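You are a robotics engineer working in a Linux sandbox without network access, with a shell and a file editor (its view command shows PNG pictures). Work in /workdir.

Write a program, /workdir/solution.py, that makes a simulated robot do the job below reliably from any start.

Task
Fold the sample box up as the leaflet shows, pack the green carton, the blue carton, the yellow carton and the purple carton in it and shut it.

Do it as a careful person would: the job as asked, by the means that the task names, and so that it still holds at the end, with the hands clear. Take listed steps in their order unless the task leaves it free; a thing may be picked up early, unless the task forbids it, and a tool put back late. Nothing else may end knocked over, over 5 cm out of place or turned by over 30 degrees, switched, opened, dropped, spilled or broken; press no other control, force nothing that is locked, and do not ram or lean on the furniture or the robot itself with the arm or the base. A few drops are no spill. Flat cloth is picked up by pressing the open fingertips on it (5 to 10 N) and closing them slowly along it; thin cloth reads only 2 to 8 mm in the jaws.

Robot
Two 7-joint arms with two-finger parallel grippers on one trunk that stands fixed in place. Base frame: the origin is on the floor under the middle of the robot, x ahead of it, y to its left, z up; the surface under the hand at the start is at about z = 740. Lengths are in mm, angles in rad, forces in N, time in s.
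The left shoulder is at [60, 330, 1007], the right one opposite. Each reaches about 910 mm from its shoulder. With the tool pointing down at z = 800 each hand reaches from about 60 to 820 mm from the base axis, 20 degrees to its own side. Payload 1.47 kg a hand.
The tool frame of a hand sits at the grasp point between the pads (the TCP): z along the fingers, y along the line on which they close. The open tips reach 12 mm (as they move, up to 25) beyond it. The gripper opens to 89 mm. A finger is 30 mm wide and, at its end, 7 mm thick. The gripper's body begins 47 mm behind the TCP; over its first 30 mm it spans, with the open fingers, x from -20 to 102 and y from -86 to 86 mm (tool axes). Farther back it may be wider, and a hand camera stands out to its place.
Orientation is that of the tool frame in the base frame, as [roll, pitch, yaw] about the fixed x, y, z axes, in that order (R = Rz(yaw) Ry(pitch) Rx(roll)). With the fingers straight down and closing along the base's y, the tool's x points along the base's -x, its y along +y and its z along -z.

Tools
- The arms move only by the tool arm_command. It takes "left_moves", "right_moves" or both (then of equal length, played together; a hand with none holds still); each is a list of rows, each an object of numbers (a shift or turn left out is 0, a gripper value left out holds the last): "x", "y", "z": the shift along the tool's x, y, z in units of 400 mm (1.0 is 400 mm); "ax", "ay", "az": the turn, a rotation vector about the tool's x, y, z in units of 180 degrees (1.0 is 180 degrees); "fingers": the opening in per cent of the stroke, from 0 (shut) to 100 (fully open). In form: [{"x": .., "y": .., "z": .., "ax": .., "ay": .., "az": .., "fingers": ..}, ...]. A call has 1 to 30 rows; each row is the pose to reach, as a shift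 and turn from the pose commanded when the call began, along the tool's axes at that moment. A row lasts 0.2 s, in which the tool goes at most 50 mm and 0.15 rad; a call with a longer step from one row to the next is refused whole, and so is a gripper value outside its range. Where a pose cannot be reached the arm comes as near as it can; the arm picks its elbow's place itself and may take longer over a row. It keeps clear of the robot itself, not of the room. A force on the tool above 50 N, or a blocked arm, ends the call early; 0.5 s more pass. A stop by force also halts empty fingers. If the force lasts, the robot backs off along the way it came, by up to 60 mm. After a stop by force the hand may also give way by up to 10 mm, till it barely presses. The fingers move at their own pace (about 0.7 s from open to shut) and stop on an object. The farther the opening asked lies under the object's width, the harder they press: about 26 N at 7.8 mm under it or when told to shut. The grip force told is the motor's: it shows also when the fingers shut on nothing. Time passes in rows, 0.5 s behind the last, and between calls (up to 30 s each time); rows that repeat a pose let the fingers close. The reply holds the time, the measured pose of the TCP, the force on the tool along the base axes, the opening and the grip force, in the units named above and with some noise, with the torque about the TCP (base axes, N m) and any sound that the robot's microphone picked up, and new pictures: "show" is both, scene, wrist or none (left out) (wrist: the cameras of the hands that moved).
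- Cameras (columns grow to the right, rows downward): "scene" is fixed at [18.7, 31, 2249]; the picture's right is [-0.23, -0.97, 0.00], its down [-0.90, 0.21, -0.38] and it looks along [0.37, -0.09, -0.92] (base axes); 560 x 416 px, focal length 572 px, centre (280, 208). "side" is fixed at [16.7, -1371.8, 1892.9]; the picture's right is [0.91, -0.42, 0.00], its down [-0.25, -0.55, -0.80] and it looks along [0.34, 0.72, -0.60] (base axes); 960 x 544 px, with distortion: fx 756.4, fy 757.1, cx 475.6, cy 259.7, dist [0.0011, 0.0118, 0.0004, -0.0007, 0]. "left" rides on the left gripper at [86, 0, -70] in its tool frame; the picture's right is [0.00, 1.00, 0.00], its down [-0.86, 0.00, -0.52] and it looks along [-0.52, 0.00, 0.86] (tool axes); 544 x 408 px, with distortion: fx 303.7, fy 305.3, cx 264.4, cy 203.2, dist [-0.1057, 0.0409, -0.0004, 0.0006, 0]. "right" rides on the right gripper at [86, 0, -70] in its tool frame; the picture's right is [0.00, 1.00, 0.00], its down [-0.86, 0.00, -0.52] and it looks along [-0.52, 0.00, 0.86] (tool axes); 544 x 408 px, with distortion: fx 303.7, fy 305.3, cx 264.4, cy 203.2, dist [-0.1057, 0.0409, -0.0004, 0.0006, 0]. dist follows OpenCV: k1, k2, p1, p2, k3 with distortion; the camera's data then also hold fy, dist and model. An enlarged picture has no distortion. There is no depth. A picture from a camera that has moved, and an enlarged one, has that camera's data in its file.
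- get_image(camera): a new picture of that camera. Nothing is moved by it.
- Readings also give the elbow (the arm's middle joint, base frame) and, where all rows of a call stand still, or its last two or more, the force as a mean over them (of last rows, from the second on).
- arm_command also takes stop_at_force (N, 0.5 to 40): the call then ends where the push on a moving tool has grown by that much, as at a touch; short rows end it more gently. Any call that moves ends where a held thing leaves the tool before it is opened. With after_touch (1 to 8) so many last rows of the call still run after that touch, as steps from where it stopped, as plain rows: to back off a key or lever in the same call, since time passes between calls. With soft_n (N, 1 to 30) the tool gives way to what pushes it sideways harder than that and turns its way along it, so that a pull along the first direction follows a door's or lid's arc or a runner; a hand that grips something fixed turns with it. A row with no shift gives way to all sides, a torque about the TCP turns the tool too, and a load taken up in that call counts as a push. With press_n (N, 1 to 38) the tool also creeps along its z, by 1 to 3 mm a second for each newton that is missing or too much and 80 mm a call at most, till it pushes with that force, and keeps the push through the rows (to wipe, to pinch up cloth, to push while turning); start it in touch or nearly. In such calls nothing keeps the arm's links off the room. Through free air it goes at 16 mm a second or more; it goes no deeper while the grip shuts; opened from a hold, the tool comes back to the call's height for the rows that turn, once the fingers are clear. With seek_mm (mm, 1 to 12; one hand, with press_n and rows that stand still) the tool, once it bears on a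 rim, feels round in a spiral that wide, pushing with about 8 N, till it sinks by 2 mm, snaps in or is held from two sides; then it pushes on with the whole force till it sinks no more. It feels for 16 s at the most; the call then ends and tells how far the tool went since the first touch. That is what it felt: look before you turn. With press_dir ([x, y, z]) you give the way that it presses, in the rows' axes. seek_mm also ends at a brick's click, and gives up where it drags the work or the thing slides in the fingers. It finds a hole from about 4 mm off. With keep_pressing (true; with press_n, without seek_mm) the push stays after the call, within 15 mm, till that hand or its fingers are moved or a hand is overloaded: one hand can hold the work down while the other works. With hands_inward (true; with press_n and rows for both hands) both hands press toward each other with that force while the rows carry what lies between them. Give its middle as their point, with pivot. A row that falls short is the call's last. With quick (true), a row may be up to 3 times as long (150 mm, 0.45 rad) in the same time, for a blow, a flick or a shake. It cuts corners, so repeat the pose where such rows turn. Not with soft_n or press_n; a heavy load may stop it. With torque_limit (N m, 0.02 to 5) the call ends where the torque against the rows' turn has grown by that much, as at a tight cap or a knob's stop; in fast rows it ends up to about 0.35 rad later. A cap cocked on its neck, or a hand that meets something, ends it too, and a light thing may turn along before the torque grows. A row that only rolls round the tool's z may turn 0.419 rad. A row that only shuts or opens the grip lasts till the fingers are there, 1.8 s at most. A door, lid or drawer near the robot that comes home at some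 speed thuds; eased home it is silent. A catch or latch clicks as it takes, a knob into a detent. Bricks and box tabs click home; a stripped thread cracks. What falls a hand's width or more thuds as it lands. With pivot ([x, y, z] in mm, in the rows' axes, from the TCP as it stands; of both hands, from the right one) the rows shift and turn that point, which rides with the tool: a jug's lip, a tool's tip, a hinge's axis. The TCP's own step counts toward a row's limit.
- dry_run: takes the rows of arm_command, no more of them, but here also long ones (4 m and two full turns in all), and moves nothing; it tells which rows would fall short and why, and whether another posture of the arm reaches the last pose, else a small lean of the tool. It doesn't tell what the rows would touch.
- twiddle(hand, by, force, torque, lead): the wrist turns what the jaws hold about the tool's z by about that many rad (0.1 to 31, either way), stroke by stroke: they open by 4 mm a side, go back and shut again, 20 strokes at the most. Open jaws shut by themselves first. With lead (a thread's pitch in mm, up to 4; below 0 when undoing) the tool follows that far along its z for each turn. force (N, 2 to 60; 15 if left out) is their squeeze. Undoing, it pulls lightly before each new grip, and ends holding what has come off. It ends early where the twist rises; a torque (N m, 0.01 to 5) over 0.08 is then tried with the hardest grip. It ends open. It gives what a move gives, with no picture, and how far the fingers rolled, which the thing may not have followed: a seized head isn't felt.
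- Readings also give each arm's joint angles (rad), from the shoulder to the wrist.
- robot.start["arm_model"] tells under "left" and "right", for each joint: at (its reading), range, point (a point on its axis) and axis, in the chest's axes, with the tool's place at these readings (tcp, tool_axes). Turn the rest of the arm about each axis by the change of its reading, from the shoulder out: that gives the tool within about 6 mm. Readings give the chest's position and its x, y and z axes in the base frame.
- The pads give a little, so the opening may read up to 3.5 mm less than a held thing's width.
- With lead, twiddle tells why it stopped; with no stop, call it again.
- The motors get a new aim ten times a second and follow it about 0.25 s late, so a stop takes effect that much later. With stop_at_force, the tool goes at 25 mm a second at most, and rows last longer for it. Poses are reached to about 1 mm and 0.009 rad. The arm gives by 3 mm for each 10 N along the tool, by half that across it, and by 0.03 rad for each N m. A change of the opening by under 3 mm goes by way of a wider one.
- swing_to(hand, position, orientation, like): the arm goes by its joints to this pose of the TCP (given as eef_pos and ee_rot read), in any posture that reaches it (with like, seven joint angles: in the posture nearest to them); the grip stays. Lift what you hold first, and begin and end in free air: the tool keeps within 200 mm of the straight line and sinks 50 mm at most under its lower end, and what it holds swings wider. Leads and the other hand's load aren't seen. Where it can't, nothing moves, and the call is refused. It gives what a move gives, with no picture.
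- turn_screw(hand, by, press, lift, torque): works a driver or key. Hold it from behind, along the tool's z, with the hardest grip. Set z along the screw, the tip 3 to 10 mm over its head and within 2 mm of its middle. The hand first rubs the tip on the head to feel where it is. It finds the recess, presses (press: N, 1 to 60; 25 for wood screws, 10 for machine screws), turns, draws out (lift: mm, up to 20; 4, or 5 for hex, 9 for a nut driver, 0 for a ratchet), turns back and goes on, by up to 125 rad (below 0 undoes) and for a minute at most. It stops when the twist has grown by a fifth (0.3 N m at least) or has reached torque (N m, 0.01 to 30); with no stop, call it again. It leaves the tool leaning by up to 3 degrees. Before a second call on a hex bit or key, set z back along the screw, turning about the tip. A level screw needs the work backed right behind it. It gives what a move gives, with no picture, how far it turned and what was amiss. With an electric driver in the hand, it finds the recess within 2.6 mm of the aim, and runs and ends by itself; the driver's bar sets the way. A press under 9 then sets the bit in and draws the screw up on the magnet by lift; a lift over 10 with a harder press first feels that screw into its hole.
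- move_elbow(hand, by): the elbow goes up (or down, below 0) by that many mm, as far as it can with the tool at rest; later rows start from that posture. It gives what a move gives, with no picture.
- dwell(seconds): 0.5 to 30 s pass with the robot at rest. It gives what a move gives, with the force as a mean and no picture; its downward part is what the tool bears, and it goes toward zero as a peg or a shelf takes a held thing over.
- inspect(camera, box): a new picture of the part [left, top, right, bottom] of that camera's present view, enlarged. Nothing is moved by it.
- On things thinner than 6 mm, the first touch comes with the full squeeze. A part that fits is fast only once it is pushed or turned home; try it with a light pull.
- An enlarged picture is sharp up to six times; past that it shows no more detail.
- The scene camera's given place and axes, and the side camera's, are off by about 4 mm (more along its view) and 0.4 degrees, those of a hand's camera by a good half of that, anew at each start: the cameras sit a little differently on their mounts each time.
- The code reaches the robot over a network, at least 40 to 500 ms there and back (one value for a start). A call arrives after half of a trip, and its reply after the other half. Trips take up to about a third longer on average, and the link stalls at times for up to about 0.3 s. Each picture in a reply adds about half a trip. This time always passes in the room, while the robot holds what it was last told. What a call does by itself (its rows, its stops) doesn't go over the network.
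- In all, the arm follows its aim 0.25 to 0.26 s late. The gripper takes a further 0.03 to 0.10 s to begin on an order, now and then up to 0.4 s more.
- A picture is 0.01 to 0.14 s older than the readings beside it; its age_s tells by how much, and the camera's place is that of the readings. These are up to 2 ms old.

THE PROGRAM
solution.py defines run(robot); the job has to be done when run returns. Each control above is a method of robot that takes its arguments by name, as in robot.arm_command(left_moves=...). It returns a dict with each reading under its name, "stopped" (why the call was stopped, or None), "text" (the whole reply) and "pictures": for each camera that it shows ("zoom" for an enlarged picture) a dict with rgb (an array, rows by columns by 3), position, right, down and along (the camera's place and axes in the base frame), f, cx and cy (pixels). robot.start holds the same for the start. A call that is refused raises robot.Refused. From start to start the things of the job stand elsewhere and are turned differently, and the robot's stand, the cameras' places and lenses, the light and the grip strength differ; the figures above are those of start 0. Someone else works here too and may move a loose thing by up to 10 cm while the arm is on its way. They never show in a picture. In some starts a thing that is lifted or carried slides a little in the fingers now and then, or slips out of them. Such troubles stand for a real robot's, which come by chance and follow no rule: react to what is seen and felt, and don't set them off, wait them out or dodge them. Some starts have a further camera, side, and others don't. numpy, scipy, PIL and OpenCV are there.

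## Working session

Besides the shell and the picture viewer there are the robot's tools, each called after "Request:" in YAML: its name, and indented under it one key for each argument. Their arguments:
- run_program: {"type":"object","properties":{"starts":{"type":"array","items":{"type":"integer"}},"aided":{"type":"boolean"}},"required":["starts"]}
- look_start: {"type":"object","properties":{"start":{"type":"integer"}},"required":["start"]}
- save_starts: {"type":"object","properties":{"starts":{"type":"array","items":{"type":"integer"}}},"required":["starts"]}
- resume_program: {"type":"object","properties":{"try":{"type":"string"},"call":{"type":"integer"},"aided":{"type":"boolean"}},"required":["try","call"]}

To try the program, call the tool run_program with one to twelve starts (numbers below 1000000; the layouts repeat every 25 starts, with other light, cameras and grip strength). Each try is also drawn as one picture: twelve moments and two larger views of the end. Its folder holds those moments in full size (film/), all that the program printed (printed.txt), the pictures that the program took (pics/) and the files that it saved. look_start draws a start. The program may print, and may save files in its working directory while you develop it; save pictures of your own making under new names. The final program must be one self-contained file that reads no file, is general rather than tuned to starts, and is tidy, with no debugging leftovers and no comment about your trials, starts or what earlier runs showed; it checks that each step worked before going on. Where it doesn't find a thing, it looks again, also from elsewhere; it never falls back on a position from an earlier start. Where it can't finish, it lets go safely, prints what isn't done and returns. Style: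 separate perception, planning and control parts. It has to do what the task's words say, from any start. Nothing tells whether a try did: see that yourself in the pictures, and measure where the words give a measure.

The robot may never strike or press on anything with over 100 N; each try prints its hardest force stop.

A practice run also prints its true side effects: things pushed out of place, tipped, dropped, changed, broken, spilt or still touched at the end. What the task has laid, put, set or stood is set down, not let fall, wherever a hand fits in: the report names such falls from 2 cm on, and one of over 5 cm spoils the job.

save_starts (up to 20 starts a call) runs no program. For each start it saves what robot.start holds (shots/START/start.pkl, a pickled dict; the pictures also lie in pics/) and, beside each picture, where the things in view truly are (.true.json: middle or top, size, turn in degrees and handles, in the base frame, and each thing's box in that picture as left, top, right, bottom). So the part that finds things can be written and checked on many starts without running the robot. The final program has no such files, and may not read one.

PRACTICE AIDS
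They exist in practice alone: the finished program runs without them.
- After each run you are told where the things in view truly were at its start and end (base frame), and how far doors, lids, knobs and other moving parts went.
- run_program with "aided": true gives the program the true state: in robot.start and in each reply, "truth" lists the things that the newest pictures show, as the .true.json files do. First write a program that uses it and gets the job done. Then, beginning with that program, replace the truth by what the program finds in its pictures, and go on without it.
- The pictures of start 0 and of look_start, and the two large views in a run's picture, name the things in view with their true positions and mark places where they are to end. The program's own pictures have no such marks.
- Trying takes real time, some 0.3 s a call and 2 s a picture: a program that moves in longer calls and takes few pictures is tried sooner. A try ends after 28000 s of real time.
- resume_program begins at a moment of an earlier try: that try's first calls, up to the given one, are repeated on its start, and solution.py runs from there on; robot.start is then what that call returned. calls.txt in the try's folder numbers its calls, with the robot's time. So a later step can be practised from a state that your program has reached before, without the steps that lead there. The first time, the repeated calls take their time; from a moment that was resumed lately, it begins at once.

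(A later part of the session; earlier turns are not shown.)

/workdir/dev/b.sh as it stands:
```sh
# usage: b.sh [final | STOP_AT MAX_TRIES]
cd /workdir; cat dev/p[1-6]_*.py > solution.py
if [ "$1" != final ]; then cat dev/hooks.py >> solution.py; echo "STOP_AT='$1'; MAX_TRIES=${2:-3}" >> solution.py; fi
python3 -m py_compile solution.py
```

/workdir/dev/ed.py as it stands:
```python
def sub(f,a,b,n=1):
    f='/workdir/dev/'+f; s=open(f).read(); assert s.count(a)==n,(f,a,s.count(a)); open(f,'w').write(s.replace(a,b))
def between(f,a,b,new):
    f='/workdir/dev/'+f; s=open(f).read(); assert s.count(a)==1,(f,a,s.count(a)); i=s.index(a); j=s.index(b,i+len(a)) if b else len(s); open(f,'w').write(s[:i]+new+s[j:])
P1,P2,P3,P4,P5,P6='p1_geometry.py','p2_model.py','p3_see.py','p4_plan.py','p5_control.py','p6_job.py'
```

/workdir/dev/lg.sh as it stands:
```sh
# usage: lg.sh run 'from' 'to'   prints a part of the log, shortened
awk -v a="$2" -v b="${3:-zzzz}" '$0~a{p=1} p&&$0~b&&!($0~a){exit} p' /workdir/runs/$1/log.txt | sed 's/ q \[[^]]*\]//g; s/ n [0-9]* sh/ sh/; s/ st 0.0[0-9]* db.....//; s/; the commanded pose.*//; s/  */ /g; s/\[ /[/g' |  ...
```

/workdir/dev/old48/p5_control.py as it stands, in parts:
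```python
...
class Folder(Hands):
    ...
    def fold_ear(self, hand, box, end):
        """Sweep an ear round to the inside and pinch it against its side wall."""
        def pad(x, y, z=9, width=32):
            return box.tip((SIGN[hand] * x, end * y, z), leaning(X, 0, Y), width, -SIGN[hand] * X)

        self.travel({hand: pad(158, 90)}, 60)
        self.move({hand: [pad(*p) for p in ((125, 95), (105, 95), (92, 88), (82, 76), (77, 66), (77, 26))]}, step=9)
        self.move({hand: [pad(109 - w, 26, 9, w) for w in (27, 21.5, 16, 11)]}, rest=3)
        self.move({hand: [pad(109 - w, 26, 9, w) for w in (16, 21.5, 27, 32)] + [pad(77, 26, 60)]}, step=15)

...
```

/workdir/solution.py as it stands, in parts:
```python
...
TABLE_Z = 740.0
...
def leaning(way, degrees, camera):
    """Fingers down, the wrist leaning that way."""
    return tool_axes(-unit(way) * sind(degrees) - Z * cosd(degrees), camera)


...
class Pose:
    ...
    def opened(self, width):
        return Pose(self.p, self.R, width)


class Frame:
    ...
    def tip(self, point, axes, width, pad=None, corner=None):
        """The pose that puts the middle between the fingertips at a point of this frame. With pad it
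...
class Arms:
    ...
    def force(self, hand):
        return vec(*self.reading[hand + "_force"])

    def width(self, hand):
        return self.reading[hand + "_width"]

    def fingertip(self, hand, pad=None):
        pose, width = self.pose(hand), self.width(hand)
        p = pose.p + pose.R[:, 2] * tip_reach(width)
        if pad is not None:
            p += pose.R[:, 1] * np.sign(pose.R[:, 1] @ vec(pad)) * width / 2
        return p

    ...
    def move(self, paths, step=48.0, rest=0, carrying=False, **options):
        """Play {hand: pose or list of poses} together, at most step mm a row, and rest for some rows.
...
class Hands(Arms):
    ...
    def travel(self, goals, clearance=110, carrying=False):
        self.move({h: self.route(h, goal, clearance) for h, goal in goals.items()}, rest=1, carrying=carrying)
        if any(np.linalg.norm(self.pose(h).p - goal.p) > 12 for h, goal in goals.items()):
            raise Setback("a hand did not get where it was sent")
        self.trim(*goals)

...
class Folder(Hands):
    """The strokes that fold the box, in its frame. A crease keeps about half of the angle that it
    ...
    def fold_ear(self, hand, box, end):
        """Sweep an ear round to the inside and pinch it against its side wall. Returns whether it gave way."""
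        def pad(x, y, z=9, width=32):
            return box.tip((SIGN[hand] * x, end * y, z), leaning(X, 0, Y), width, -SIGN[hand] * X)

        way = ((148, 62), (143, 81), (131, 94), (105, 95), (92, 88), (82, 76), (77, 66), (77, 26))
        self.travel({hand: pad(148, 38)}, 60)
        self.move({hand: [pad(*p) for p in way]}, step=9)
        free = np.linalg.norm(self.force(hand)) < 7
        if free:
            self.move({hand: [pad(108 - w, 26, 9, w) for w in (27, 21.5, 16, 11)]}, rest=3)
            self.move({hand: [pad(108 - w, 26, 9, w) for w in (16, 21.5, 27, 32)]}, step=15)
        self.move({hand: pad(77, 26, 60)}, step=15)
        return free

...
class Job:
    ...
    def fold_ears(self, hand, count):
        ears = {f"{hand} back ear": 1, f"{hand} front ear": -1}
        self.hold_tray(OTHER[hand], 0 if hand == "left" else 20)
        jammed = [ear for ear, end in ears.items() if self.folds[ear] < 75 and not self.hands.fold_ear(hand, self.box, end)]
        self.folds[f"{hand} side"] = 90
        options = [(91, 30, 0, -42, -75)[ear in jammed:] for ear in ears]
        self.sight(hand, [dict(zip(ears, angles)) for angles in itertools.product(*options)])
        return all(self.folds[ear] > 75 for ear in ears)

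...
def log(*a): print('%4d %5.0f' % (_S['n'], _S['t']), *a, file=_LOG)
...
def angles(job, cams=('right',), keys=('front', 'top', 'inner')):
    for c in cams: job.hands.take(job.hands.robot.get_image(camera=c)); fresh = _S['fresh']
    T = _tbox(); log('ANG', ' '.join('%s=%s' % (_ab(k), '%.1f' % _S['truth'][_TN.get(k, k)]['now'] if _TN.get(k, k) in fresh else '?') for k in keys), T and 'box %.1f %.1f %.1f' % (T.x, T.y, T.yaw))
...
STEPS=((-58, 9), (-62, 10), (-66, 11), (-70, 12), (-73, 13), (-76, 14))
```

Request:
run_program:
  starts: [24,14,16,18]
  aided: true

```text
start 24: the program ran to its end; ended at 345 s after 143 calls; force stops 0; side effects: none; picture: runs/052_start24/film.png
truly, at the start (base frame, mm): sample box middle [558.0, -20.0, 742.0], turned -81.0 degrees; green carton middle [674.0, 197.0, 750.0], turned 159.0 degrees; sample box inside top [560.0, -20.0, 743.0], turned -81.0 degrees; blue carton middle [772.0, 156.0, 750.0], turned -33.0 degrees; yellow carton middle [475.0, -242.0, 750.0], turned 95.0 degrees; purple carton middle [620.0, -279.0, 750.0], turned 35.0 degrees; sample box right front ear middle [501.0, -154.0, 742.0], turned to -0.0 degrees (shut 90.0, open 0.0); sample box inner wall middle [442.0, -38.0, 742.0], turned to 0.0 degrees (shut 90.0, open 0.0); sample box wall top middle [462.0, -35.0, 742.0], turned to 0.0 degrees (shut 90.0, open 0.0); sample box right side middle [577.0, -143.0, 742.0], turned to -0.0 degrees (shut 90.0, open 0.0); sample box front wall middle [483.0, -31.0, 742.0], turned to -0.0 degrees (shut 90.0, open 0.0); sample box right back ear middle [652.0, -131.0, 742.0], turned to 0.0 degrees (shut 90.0, open 0.0); sample box back wall middle [634.0, -8.0, 742.0], turned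 to -0.0 degrees (shut 90.0, open 0.0); sample box left front ear middle [464.0, 91.0, 742.0], turned to -0.0 degrees (shut 90.0, open 0.0); sample box right lid wing middle [725.0, -110.0, 742.0], turned to 0.0 degrees (shut 90.0, open 0.0); sample box left side middle [540.0, 103.0, 742.0], turned to -0.0 degrees (shut 90.0, open 0.0)
truly, at the end (base frame, mm): sample box middle [480.0, -22.0, 741.0], turned -89.0 degrees; green carton middle [674.0, 197.0, 750.0], turned 159.0 degrees; sample box inside top [481.0, -22.0, 743.0], turned -89.0 degrees; blue carton middle [752.0, 289.0, 750.0], turned -90.0 degrees; yellow carton middle [479.0, -257.0, 750.0], turned 90.0 degrees; purple carton middle [620.0, -279.0, 750.0], turned 35.0 degrees; sample box right side middle [481.0, -128.0, 759.0], turned to 90.7 degrees (shut 90.0, open 0.0); green plug middle [527.0, -532.0, 746.0], turned 177.0 degrees; black plug middle [564.0, -532.0, 746.0], turned 177.0 degrees; white plug middle [453.0, -544.0, 746.0], turned 177.0 degrees; sample box right back ear middle [535.0, -107.0, 758.0], turned to 92.9 degrees (shut 90.0, open 0.0); sample box right front ear middle [425.0, -107.0, 759.0], turned to 89.4 degrees (shut 90.0, open 0.0); red plug middle [490.0, -556.0, 746.0], turned 177.0 degrees; sample box left side middle [478.0, 85.0, 759.0], turned to 90.4 degrees (shut 90.0, open 0.0); blue plug middle [601.0, -544.0, 746.0], turned 177.0 degrees; sample box right lid wing middle [632.0, -134.0, 742.0], turned to 0.0 degrees (shut 90.0, open 0.0)
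truly, parts that move: sample box right front ear turns from 90 (shut) to 0 (open) degrees: -0 at the start, -73.6 to 170.1 on the way, 89.4 at the end; sample box inner wall turns from 90 (shut) to 0 (open) degrees: 0 at the start, -0.9 to 109.5 on the way, 102.8 at the end; sample box wall top turns from 90 (shut) to 0 (open) degrees: 0 at the start, -1.2 to 98.5 on the way, 75.6 at the end; sample box right side turns from 90 (shut) to 0 (open) degrees: -0 at the start, -0 to 158.8 on the way, 90.7 at the end; sample box front wall turns from 90 (shut) to 0 (open) degrees: -0 at the start, -0 to 92 on the way, 89.4 at the end; sample box right back ear turns from 90 (shut) to 0 (open) degrees: 0 at the start, -73.5 to 169.7 on the way, 92.9 at the end; sample box back wall turns from 90 (shut) to 0 (open) degrees: -0 at the start, -0 to 0.3 on the way, 0.2 at the end; sample box left front ear turns from 90 (shut) to 0 (open) degrees: -0 at the start, -73.8 to 171.5 on the way, 89.4 at the end
 setback dev stop
Could not roll the front wall into its slots: dev stop.
Not done: roll the front wall into its slots; fold the back wall up; fold the flap; fold the right wing; fold the left wing; pack the green carton; pack the blue carton; pack the yellow carton; pack the purple carton; shut the lid.

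start 14: the program ran to its end; ended at 363 s after 158 calls; force stops 0; side effects: none; picture: runs/052_start14/film.png
truly, at the start (base frame, mm): sample box middle [503.0, 1.0, 742.0], turned 17.0 degrees; green carton middle [297.0, 118.0, 750.0], turned -18.0 degrees; sample box inside top [502.0, 3.0, 743.0], turned 17.0 degrees; blue carton middle [359.0, 295.0, 750.0], turned -152.0 degrees; yellow carton middle [551.0, -182.0, 750.0], turned -78.0 degrees; purple carton middle [383.0, -237.0, 750.0], turned -25.0 degrees; sample box lid flap middle [439.0, 207.0, 742.0], turned to -0.0 degrees (shut 90.0, open 0.0); sample box lid middle [459.0, 143.0, 742.0], turned to 0.0 degrees (shut 90.0, open 0.0); sample box right lid wing middle [568.0, 179.0, 742.0], turned to 0.0 degrees (shut 90.0, open 0.0); sample box back wall middle [480.0, 75.0, 742.0], turned to -0.0 degrees (shut 90.0, open 0.0); sample box right back ear middle [599.0, 110.0, 742.0], turned to 0.0 degrees (shut 90.0, open 0.0); sample box left lid wing middle [349.0, 111.0, 742.0], turned to 0.0 degrees (shut 90.0, open 0.0); sample box left back ear middle [362.0, 37.0, 742.0], turned to 0.0 degrees (shut 90.0, open 0.0); sample box right side middle [622.0, 38.0, 742.0], turned to -0.0 degrees (shut 90.0, open 0.0); sample box left front ear middle [407.0, -109.0, 742.0], turned to -0.0 degrees (shut 90.0, open 0.0); sample box inner wall middle [538.0, -111.0, 742.0], turned to 0.0 degrees (shut 90.0, open 0.0)
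truly, at the end (base frame, mm): sample box middle [351.0, -23.0, 742.0], turned -89.0 degrees; green carton middle [469.0, 299.0, 750.0], turned -90.0 degrees; sample box inside top [353.0, -23.0, 743.0], turned -89.0 degrees; blue carton middle [359.0, 295.0, 750.0], turned -152.0 degrees; yellow carton middle [572.0, -219.0, 750.0], turned -90.0 degrees; purple carton middle [380.0, -271.0, 750.0], turned -90.0 degrees; blue plug middle [451.0, -444.0, 746.0], turned 177.0 degrees; yellow plug middle [488.0, -456.0, 746.0], turned 177.0 degrees; black plug middle [414.0, -432.0, 746.0], turned 177.0 degrees; green plug middle [377.0, -432.0, 746.0], turned 177.0 degrees; red plug middle [340.0, -456.0, 746.0], turned 177.0 degrees; sample box right lid wing middle [504.0, -134.0, 742.0], turned to 0.0 degrees (shut 90.0, open 0.0); white plug middle [303.0, -444.0, 746.0], turned 177.0 degrees; sample box right back ear middle [408.0, -108.0, 759.0], turned to 93.1 degrees (shut 90.0, open 0.0); sample box right side middle [354.0, -129.0, 759.0], turned to 90.1 degrees (shut 90.0, open 0.0); sample box left lid wing middle [500.0, 95.0, 742.0], turned to 0.0 degrees (shut 90.0, open 0.0)
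truly, parts that move: sample box lid flap turns from 90 (shut) to 0 (open) degrees: -0 at the start, -0 to -0 on the way, -0 at the end; sample box lid turns from 90 (shut) to 0 (open) degrees: 0 at the start, -0.1 to 0.5 on the way, -0.1 at the end; sample box right lid wing turns from 90 (shut) to 0 (open) degrees: 0 at the start, 0 to 0 on the way, 0 at the end; sample box back wall turns from 90 (shut) to 0 (open) degrees: -0 at the start, -0 to 1.6 on the way, 1.6 at the end; sample box right back ear turns from 90 (shut) to 0 (open) degrees: 0 at the start, -76.4 to 170.6 on the way, 93.1 at the end; sample box left lid wing turns from 90 (shut) to 0 (open) degrees: 0 at the start, 0 to 0.1 on the way, 0 at the end; sample box left back ear turns from 90 (shut) to 0 (open) degrees: 0 at the start, -74.7 to 170.1 on the way, 90.3 at the end; sample box right side turns from 90 (shut) to 0 (open) degrees: -0 at the start, -0 to 159.7 on the way, 90.1 at the end
 setback dev stop
Could not roll the front wall into its slots: dev stop.
Not done: roll the front wall into its slots; fold the back wall up; fold the flap; fold the right wing; fold the left wing; pack the green carton; pack the blue carton; pack the yellow carton; pack the purple carton; shut the lid.

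start 16: the program ran to its end; ended at 330 s after 154 calls; force stops 0; side effects: none; picture: runs/052_start16/film.png
truly, at the start (base frame, mm): sample box middle [479.0, -120.0, 741.0], turned -55.0 degrees; green carton middle [387.0, 188.0, 750.0], turned 95.0 degrees; sample box inside top [480.0, -119.0, 743.0], turned -55.0 degrees; blue carton middle [503.0, 171.0, 750.0], turned -22.0 degrees; yellow carton middle [570.0, -396.0, 750.0], turned 98.0 degrees; purple carton middle [563.0, -309.0, 750.0], turned -22.0 degrees; sample box left back ear middle [471.0, 25.0, 741.0], turned to 0.0 degrees (shut 90.0, open 0.0); sample box left lid wing middle [537.0, 60.0, 741.0], turned to 0.0 degrees (shut 90.0, open 0.0); sample box left side middle [408.0, -18.0, 741.0], turned to 0.0 degrees (shut 90.0, open 0.0); sample box right front ear middle [487.0, -265.0, 741.0], turned to 0.0 degrees (shut 90.0, open 0.0); sample box back wall middle [542.0, -76.0, 741.0], turned to -0.0 degrees (shut 90.0, open 0.0); sample box left front ear middle [345.0, -62.0, 741.0], turned to 0.0 degrees (shut 90.0, open 0.0); sample box lid middle [601.0, -35.0, 741.0], turned to -0.0 degrees (shut 90.0, open 0.0); sample box lid flap middle [656.0, 3.0, 741.0], turned to 0.0 degrees (shut 90.0, open 0.0); sample box right side middle [550.0, -222.0, 741.0], turned to 0.0 degrees (shut 90.0, open 0.0); sample box front wall middle [416.0, -164.0, 741.0], turned to -0.0 degrees (shut 90.0, open 0.0)
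truly, at the end (base frame, mm): sample box middle [404.0, -23.0, 741.0], turned -90.0 degrees; green carton middle [390.0, 231.0, 750.0], turned 90.0 degrees; sample box inside top [406.0, -23.0, 743.0], turned -90.0 degrees; blue carton middle [510.0, 232.0, 750.0], turned -90.0 degrees; yellow carton middle [570.0, -396.0, 750.0], turned 98.0 degrees; purple carton middle [563.0, -309.0, 750.0], turned -22.0 degrees; sample box right side middle [405.0, -130.0, 759.0], turned to 90.7 degrees (shut 90.0, open 0.0); sample box right lid wing middle [556.0, -137.0, 742.0], turned to 0.0 degrees (shut 90.0, open 0.0); sample box right back ear middle [460.0, -109.0, 759.0], turned to 91.8 degrees (shut 90.0, open 0.0); sample box left lid wing middle [554.0, 92.0, 742.0], turned to 0.1 degrees (shut 90.0, open 0.0); sample box left side middle [404.0, 83.0, 759.0], turned to 91.8 degrees (shut 90.0, open 0.0); sample box right front ear middle [349.0, -109.0, 759.0], turned to 89.4 degrees (shut 90.0, open 0.0); black plug middle [464.0, -582.0, 746.0], turned 177.0 degrees; sample box left back ear middle [459.0, 63.0, 758.0], turned to 91.3 degrees (shut 90.0, open 0.0); green plug middle [427.0, -582.0, 746.0], turned 177.0 degrees; red plug middle [390.0, -606.0, 746.0], turned 177.0 degrees
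truly, parts that move: sample box left back ear turns from 90 (shut) to 0 (open) degrees: 0 at the start, -75.6 to 172 on the way, 91.3 at the end; sample box left lid wing turns from 90 (shut) to 0 (open) degrees: 0 at the start, 0 to 0.1 on the way, 0.1 at the end; sample box left side turns from 90 (shut) to 0 (open) degrees: 0 at the start, -0.1 to 159.4 on the way, 91.8 at the end; sample box right front ear turns from 90 (shut) to 0 (open) degrees: 0 at the start, -77.3 to 169.8 on the way, 89.4 at the end; sample box back wall turns from 90 (shut) to 0 (open) degrees: -0 at the start, -0 to 0.3 on the way, 0.2 at the end; sample box left front ear turns from 90 (shut) to 0 (open) degrees: 0 at the start, -75.6 to 170.3 on the way, 89.5 at the end; sample box lid turns from 90 (shut) to 0 (open) degrees: -0 at the start, -0.2 to -0 on the way, -0.2 at the end; sample box lid flap turns from 90 (shut) to 0 (open) degrees: 0 at the start, 0 to 0 on the way, -0 at the end
 setback the fingers came down on something
retry lay_out  1 t 50.7
 setback dev stop
Could not roll the front wall into its slots: dev stop.
Not done: roll the front wall into its slots; fold the back wall up; fold the flap; fold the right wing; fold the left wing; pack the green carton; pack the blue carton; pack the yellow carton; pack the purple carton; shut the lid.

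start 18: the program ran to its end; ended at 367 s after 165 calls; force stops 0; side effects: none; picture: runs/052_start18/film.png
truly, at the start (base frame, mm): sample box middle [596.0, -17.0, 742.0], turned 156.0 degrees; green carton middle [435.0, 176.0, 750.0], turned -142.0 degrees; sample box inside top [596.0, -19.0, 743.0], turned 156.0 degrees; blue carton middle [686.0, 222.0, 750.0], turned -162.0 degrees; yellow carton middle [435.0, -269.0, 750.0], turned 127.0 degrees; purple carton middle [534.0, -332.0, 750.0], turned 180.0 degrees; sample box right lid wing middle [430.0, -108.0, 742.0], turned to 0.0 degrees (shut 90.0, open 0.0); sample box lid flap middle [508.0, -214.0, 742.0], turned to -0.0 degrees (shut 90.0, open 0.0); sample box lid middle [535.0, -153.0, 742.0], turned to 0.0 degrees (shut 90.0, open 0.0); sample box right back ear middle [452.0, -36.0, 742.0], turned to 0.0 degrees (shut 90.0, open 0.0); sample box back wall middle [565.0, -87.0, 742.0], turned to -0.0 degrees (shut 90.0, open 0.0); sample box left lid wing middle [639.0, -202.0, 742.0], turned to 0.0 degrees (shut 90.0, open 0.0); sample box right side middle [483.0, 34.0, 742.0], turned to -0.0 degrees (shut 90.0, open 0.0); sample box right front ear middle [515.0, 104.0, 742.0], turned to -0.0 degrees (shut 90.0, open 0.0); sample box left back ear middle [678.0, -137.0, 742.0], turned to 0.0 degrees (shut 90.0, open 0.0); sample box left side middle [710.0, -68.0, 742.0], turned to -0.0 degrees (shut 90.0, open 0.0)
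truly, at the end (base frame, mm): sample box middle [428.0, -27.0, 742.0], turned -87.0 degrees; green carton middle [439.0, 230.0, 750.0], turned -90.0 degrees; sample box inside top [429.0, -27.0, 743.0], turned -87.0 degrees; blue carton middle [686.0, 222.0, 750.0], turned -162.0 degrees; yellow carton middle [435.0, -269.0, 750.0], turned 127.0 degrees; purple carton middle [534.0, -332.0, 750.0], turned 180.0 degrees; sample box right side middle [433.0, -133.0, 759.0], turned to 91.1 degrees (shut 90.0, open 0.0); sample box right back ear middle [487.0, -110.0, 758.0], turned to 90.3 degrees (shut 90.0, open 0.0); sample box right lid wing middle [584.0, -134.0, 742.0], turned to 0.1 degrees (shut 90.0, open 0.0); sample box right front ear middle [376.0, -115.0, 758.0], turned to 88.6 degrees (shut 90.0, open 0.0); sample box left side middle [422.0, 79.0, 759.0], turned to 92.1 degrees (shut 90.0, open 0.0); sample box left lid wing middle [572.0, 95.0, 742.0], turned to 0.0 degrees (shut 90.0, open 0.0); green plug middle [477.0, -582.0, 746.0], turned 177.0 degrees; black plug middle [514.0, -582.0, 746.0], turned 177.0 degrees; sample box left back ear middle [478.0, 62.0, 758.0], turned to 91.5 degrees (shut 90.0, open 0.0); white plug middle [403.0, -594.0, 746.0], turned 177.0 degrees
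truly, parts that move: sample box right lid wing turns from 90 (shut) to 0 (open) degrees: 0 at the start, 0 to 0.1 on the way, 0.1 at the end; sample box lid flap turns from 90 (shut) to 0 (open) degrees: -0 at the start, -0 to -0 on the way, -0 at the end; sample box lid turns from 90 (shut) to 0 (open) degrees: 0 at the start, -0.1 to 0.5 on the way, -0.1 at the end; sample box right back ear turns from 90 (shut) to 0 (open) degrees: 0 at the start, -76.8 to 170.1 on the way, 90.3 at the end; sample box back wall turns from 90 (shut) to 0 (open) degrees: -0 at the start, -0 to 1.6 on the way, 1.6 at the end; sample box left lid wing turns from 90 (shut) to 0 (open) degrees: 0 at the start, 0 to 0.1 on the way, 0 at the end; sample box right side turns from 90 (shut) to 0 (open) degrees: -0 at the start, -0 to 159.8 on the way, 91.1 at the end; sample box right front ear turns from 90 (shut) to 0 (open) degrees: -0 at the start, -76.8 to 172 on the way, 88.6 at the end
retry fold_ears left 1 t 212.6
 setback dev stop
Could not roll the front wall into its slots: dev stop.
Not done: roll the front wall into its slots; fold the back wall up; fold the flap; fold the right wing; fold the left wing; pack the green carton; pack the blue carton; pack the yellow carton; pack the purple carton; shut the lid.
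```

```bash
cd /workdir && for r in runs/052_*; do echo $r; grep -E "_roll|ANG" $r/log.txt | grep -v travel | sed 's/ q \[[^]]*\]//g; s/  */ /g; s/\[ /[/g; s/.*R tip//; s/.*ANG//; s/(l F.*//' | paste - - | cut -c1-170; done; W=150 sh dev/lg.sh 052_start18 'STEP fold_ears left 0' 'STEP fold_ears left 1' | sed 's/(r F [^)]*)//';  W=170 sh dev/lg.sh 052_start16 'STEP lay_out  0' 'STEP lay_out  1' | grep -B9 SETBACK
```

```text
runs/052_start14
 [50.5 -48.5 13.5] F [-0.9 3.5 5.9] w 39.4	 fw=90.7 wt=98.5 iw=45.3 ls=90.2 rs=90.2 lfe=90.0 rfe=90.0 box 374.0 -20.2 -90.0
 [50.7 -52.6 14.4] F [3.3 0.2 16.9] w 23.8	 fw=91.0 wt=85.5 iw=71.7 ls=90.1 rs=90.0 lfe=94.3 rfe=94.3 box 374.0 -20.2 -90.0
 [50.7 -57.9 15.3] F [3.7 -2.6 18. ] w 13.5	 fw=90.7 wt=69.4 iw=110.7 ls=90.2 rs=90.1 lfe=89.9 rfe=90.0 box 374.0 -20.2 -90.0
runs/052_start16
 [49.9 -48.9 12.4] F [-0.5 4.2 5. ] w 39.5	 fw=90.7 wt=98.9 iw=46.8 ls=91.8 rs=90.6 lfe=90.0 rfe=90.0 box 412.0 -23.4 -89.4
 [49.8 -51.7 14.2] F [1.4 5.5 11.8] w 26.4	 fw=90.5 wt=96.6 iw=55.8 ls=91.8 rs=90.7 lfe=90.0 rfe=89.8 box 411.8 -23.4 -89.2
 [49.5 -52.9 14.5] F [-0.8 8.3 9.5] w 25.6	 fw=89.0 wt=94.8 iw=60.5 ls=91.8 rs=90.7 lfe=90.0 rfe=89.7 box 411.6 -23.4 -89.2
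 [49.4 -55.8 14.5] F [-0.2 11.3 7.9] w 24.8	 fw=88.1 wt=93.1 iw=64.5 ls=91.8 rs=90.7 lfe=89.4 rfe=89.4 box 410.0 -23.4 -89.9
 [49.2 -61.8 16. ] F [-1.2 9.9 7.1] w 13.5	 fw=90.0 wt=70.4 iw=109.8 ls=91.8 rs=90.7 lfe=89.5 rfe=89.5 box 409.0 -23.6 -90.5
runs/052_start18
 [49.3 -50.4 14. ] F [-2.1 2. 6.5] w 39.1	 fw=90.9 wt=98.8 iw=44.6 ls=92.0 rs=91.2 lfe=94.3 rfe=93.9 box 452.2 -20.4 -89.7
 [49. -55.3 14.5] F [3.7 -0.5 15.2] w 21.0	 fw=91.0 wt=74.4 iw=90.5 ls=92.0 rs=91.1 lfe=94.4 rfe=94.2 box 452.2 -20.4 -89.7
 [48.9 -59.3 15. ] F [2.2 -0.2 12.6] w 13.3	 fw=90.7 wt=69.6 iw=110.6 ls=92.1 rs=91.3 lfe=89.9 rfe=89.9 box 452.2 -20.4 -89.7
runs/052_start24
 [50.8 -47.8 13.6] F [-0. 3.2 5.5] w 40.3	 fw=90.7 wt=98.5 iw=43.3 ls=90.3 rs=90.7 lfe=90.0 rfe=91.6 box 492.8 -22.2 -89.1
 [50.5 -52.1 15.3] F [1.2 1. 14.3] w 25.9	 fw=90.7 wt=97.5 iw=54.0 ls=90.4 rs=90.8 lfe=90.1 rfe=90.9 box 492.8 -22.2 -89.1
 [50.6 -53. 15.5] F [-0.3 7.4 8.5] w 25.0	 fw=89.6 wt=96.7 iw=56.9 ls=90.4 rs=90.8 lfe=89.5 rfe=89.8 box 492.8 -22.2 -89.1
 [50.6 -55.3 15.5] F [-2.9 10.8 3.8] w 24.9	 fw=88.0 wt=96.4 iw=59.5 ls=90.4 rs=90.8 lfe=89.3 rfe=89.4 box 492.0 -22.4 -89.5
 [50.2 -58.1 15.7] F [-2.7 12.8 2.5] w 24.3	 fw=88.0 wt=95.3 iw=61.2 ls=90.4 rs=90.7 lfe=89.3 rfe=89.4 box 490.0 -22.8 -90.4
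 [50.4 -62. 16.3] F [-2.7 10.7 1.6] w 22.2	 fw=87.9 wt=82.0 iw=82.2 ls=90.4 rs=90.7 lfe=89.3 rfe=89.3 box 488.2 -23.4 -90.8
 [50.4 -65.2 16.9] F [-3. 13.3 0.9] w 13.6	 fw=89.9 wt=70.7 iw=109.5 ls=90.4 rs=90.7 lfe=89.5 rfe=89.5 box 488.0 -23.8 -91.0
 82 188 STEP fold_ears left 0
 83 192 . fold_ear/travel L tip [-162.4 40.9 6.9] F [-0.3 0. -0.2] w 32.5 
 84 197 . fold_ears/fold_ear L tip [-94.3 26.3 9.8] F [0.3 -0.2 0. ] w 32.5 
 85 199 . fold_ears/fold_ear L tip [-103.3 26.3 10.3] F [-0.2 0. 0.6] w 10.9 
 86 201 . fold_ears/fold_ear L tip [-92.7 26.5 10.3] F [-0.2 -0.7 -0.2] w 32.3 
 87 202 . fold_ears/fold_ear L tip [-94.7 26.4 59.7] F [0.7 0.6 -0.6] w 32.1 
 88 204 . fold_ear/travel L tip [-167.3 -37.8 10.9] F [0.5 -0.3 0.2] w 32.1 
 89 209 . fold_ears/fold_ear L tip [-92.9 -30.6 6.6] F [-3.3 -6. 2.7] w 32.6 
 90 211 . fold_ears/fold_ear L tip [-90.3 -28. 59. ] F [0.6 0.9 -0.4] w 31.8 
 91 213 . sight/travel L tip [-64. 12.9 246.1] F [-0.7 0.4 -0.1] w 88.8 
 92 213 SEE ok at 466 -27 256.8 moved [17.3 -6.6 -13.4] err [0.4 0. 0. ] sh 0.85 lfe=30/53
 92 213 NOT DONE fold_ears left
 17 34 . park/put L tip [-341.2 126.5 7.3] F [0.5 0.4 3. ] w 70.1
 18 35 . park/put L tip [-341.5 125.3 12.3] F [-0.2 -0.8 -0.2] w 88.5
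 19 36 . park/put L tip [-341.7 124.5 61.4] F [0. 0.6 -0.8] w 88.5
 20 40 . take_up/travel L tip [-225.7 184.5 93.8] F [1. -0.2 0. ] w 88.5
 21 40 SHOWS blue True ('506 167 159', array([3.1, -3.8, 0.8]), (750.0, 0))
 21 40 PICK blue left 70.0 ('503 167 158', array([-0.3, -3.9, 0.4]), (750.0, 0))
 22 43 . pick/travel L tip [-225.7 183.7 36.1] F [-0.1 -0.4 -0.4] w 88.5
 23 44 . _pick/pick L tip [-224.1 185.8 21.2] F [-0.6 1.4 1.4] w 88.5
 23 44 ! stopped in row 5 (left hand): the force on the tool changed by as much as was asked
 23 44 SETBACK the fingers came down on something
```

```bash
cd /workdir && cat > /tmp/ed1.py <<'E'
exec(open('/workdir/dev/ed.py').read())
sub(P5,"way = ((148, 62), (143, 81), (131, 94), (105, 95), (92, 88), (82, 76), (77, 66), (77, 26))","way = ((148, 62), (143, 81), (131, 94, 8), (105, 95, 7), (92, 88), (82, 76, 13), (77, 66, 17), (77, 52, 20), (77, 26))")
sub(P5,"[pad(108 - w, 26, 9, w) for w in (27, 21.5, 16, 11)]","[pad(109 - w, 26, 9, w) for w in (27, 21.5, 16, 11)]")
sub(P5,"[pad(108 - w, 26, 9, w) for w in (16, 21.5, 27, 32)]","[pad(109 - w, 26, 9, w) for w in (16, 21.5, 27, 32)]")
sub(P5,"free = np.linalg.norm(self.force(hand)) < 7","free = np.linalg.norm(self.force(hand)) < 6")
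sub(P6,'self.folds[f"{hand} side"] = 90','self.folds[f"{hand} side"] = 89')
E
python3 /tmp/ed1.py; cat > dev/x_roll.py <<'E'

KEYS=('front','top','inner','left side','right side','left front ear','right front ear')
def _roll(self, box, curled):
    A=lambda: angles(_S['job'],('left',),KEYS)
    def pad(y, z, width=50, lean=28):
        return box.tip((50, y, z), leaning(-Y, lean, -X), width, Y)
    way = ((-100, 62), (-75, 66), (-56, 66), (-40, 60), (-29, 50), (-24, 38, 46, 22), (-24, 29, 44, 10), (-26, 20, 44, -2))
    self.travel({"right": pad(*way[0])})
    self.move({"right": [pad(*p) for p in way[1:] + ((-30, 11, 42, -15), (-35, 5, 38, -15))]}, step=5, rest=2); A()
    for y, z, lean in STEPS:
        self.move({"right": pad(y, z, 0, lean)}, step=5, rest=2); A()
        if self.width("right") < 15: break
    clicks, met = self.clicks, self.width("right") < 20
    for z in range(9, -8, -4) if met else ():
        self.move({"right": pad(-56, z, 0, 0)}, step=4, rest=2); A()
        if self.clicks > clicks or self.force("right")[2] > 36 or self.fingertip("right")[2] < TABLE_Z + 4.5:
            break
    self.move({"right": self.aim["right"].opened(self.width("right") + 12)})
    self.move({"right": [pad(-45, z, 22 if met else 44, 0) for z in (10, 70)]}, step=15); A()
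    return met
Folder.roll_front=_roll
E
sh dev/b.sh fold_back 2; cat dev/x_roll.py >> solution.py; echo "STEPS=((-58, 9, -15), (-58, 13, -5), (-60, 16, 5), (-64, 16, 10), (-69, 16, 10), (-74, 16, 10))" >> solution.py; python3 -m py_compile solution.py
cat > dev/rl.sh <<'E'
for r in /workdir/runs/$1_*; do echo ${r##*/}; grep -E "_roll|ANG|click" $r/log.txt | grep -v travel | sed 's/ q \[[^]]*\]//g; s/  */ /g; s/\[ /[/g; s/.*R tip/\n/; s/.*ANG//; s/(l F.*//; s/.*heard.*/ CLICK/; s/ ls=.* box/ box/' | tr -d '\n' | sed 's/ \[\([0-9.]* -\)/\n[\1/g' | cut -c1-150; echo; done
E
```

```text
(no output)
```

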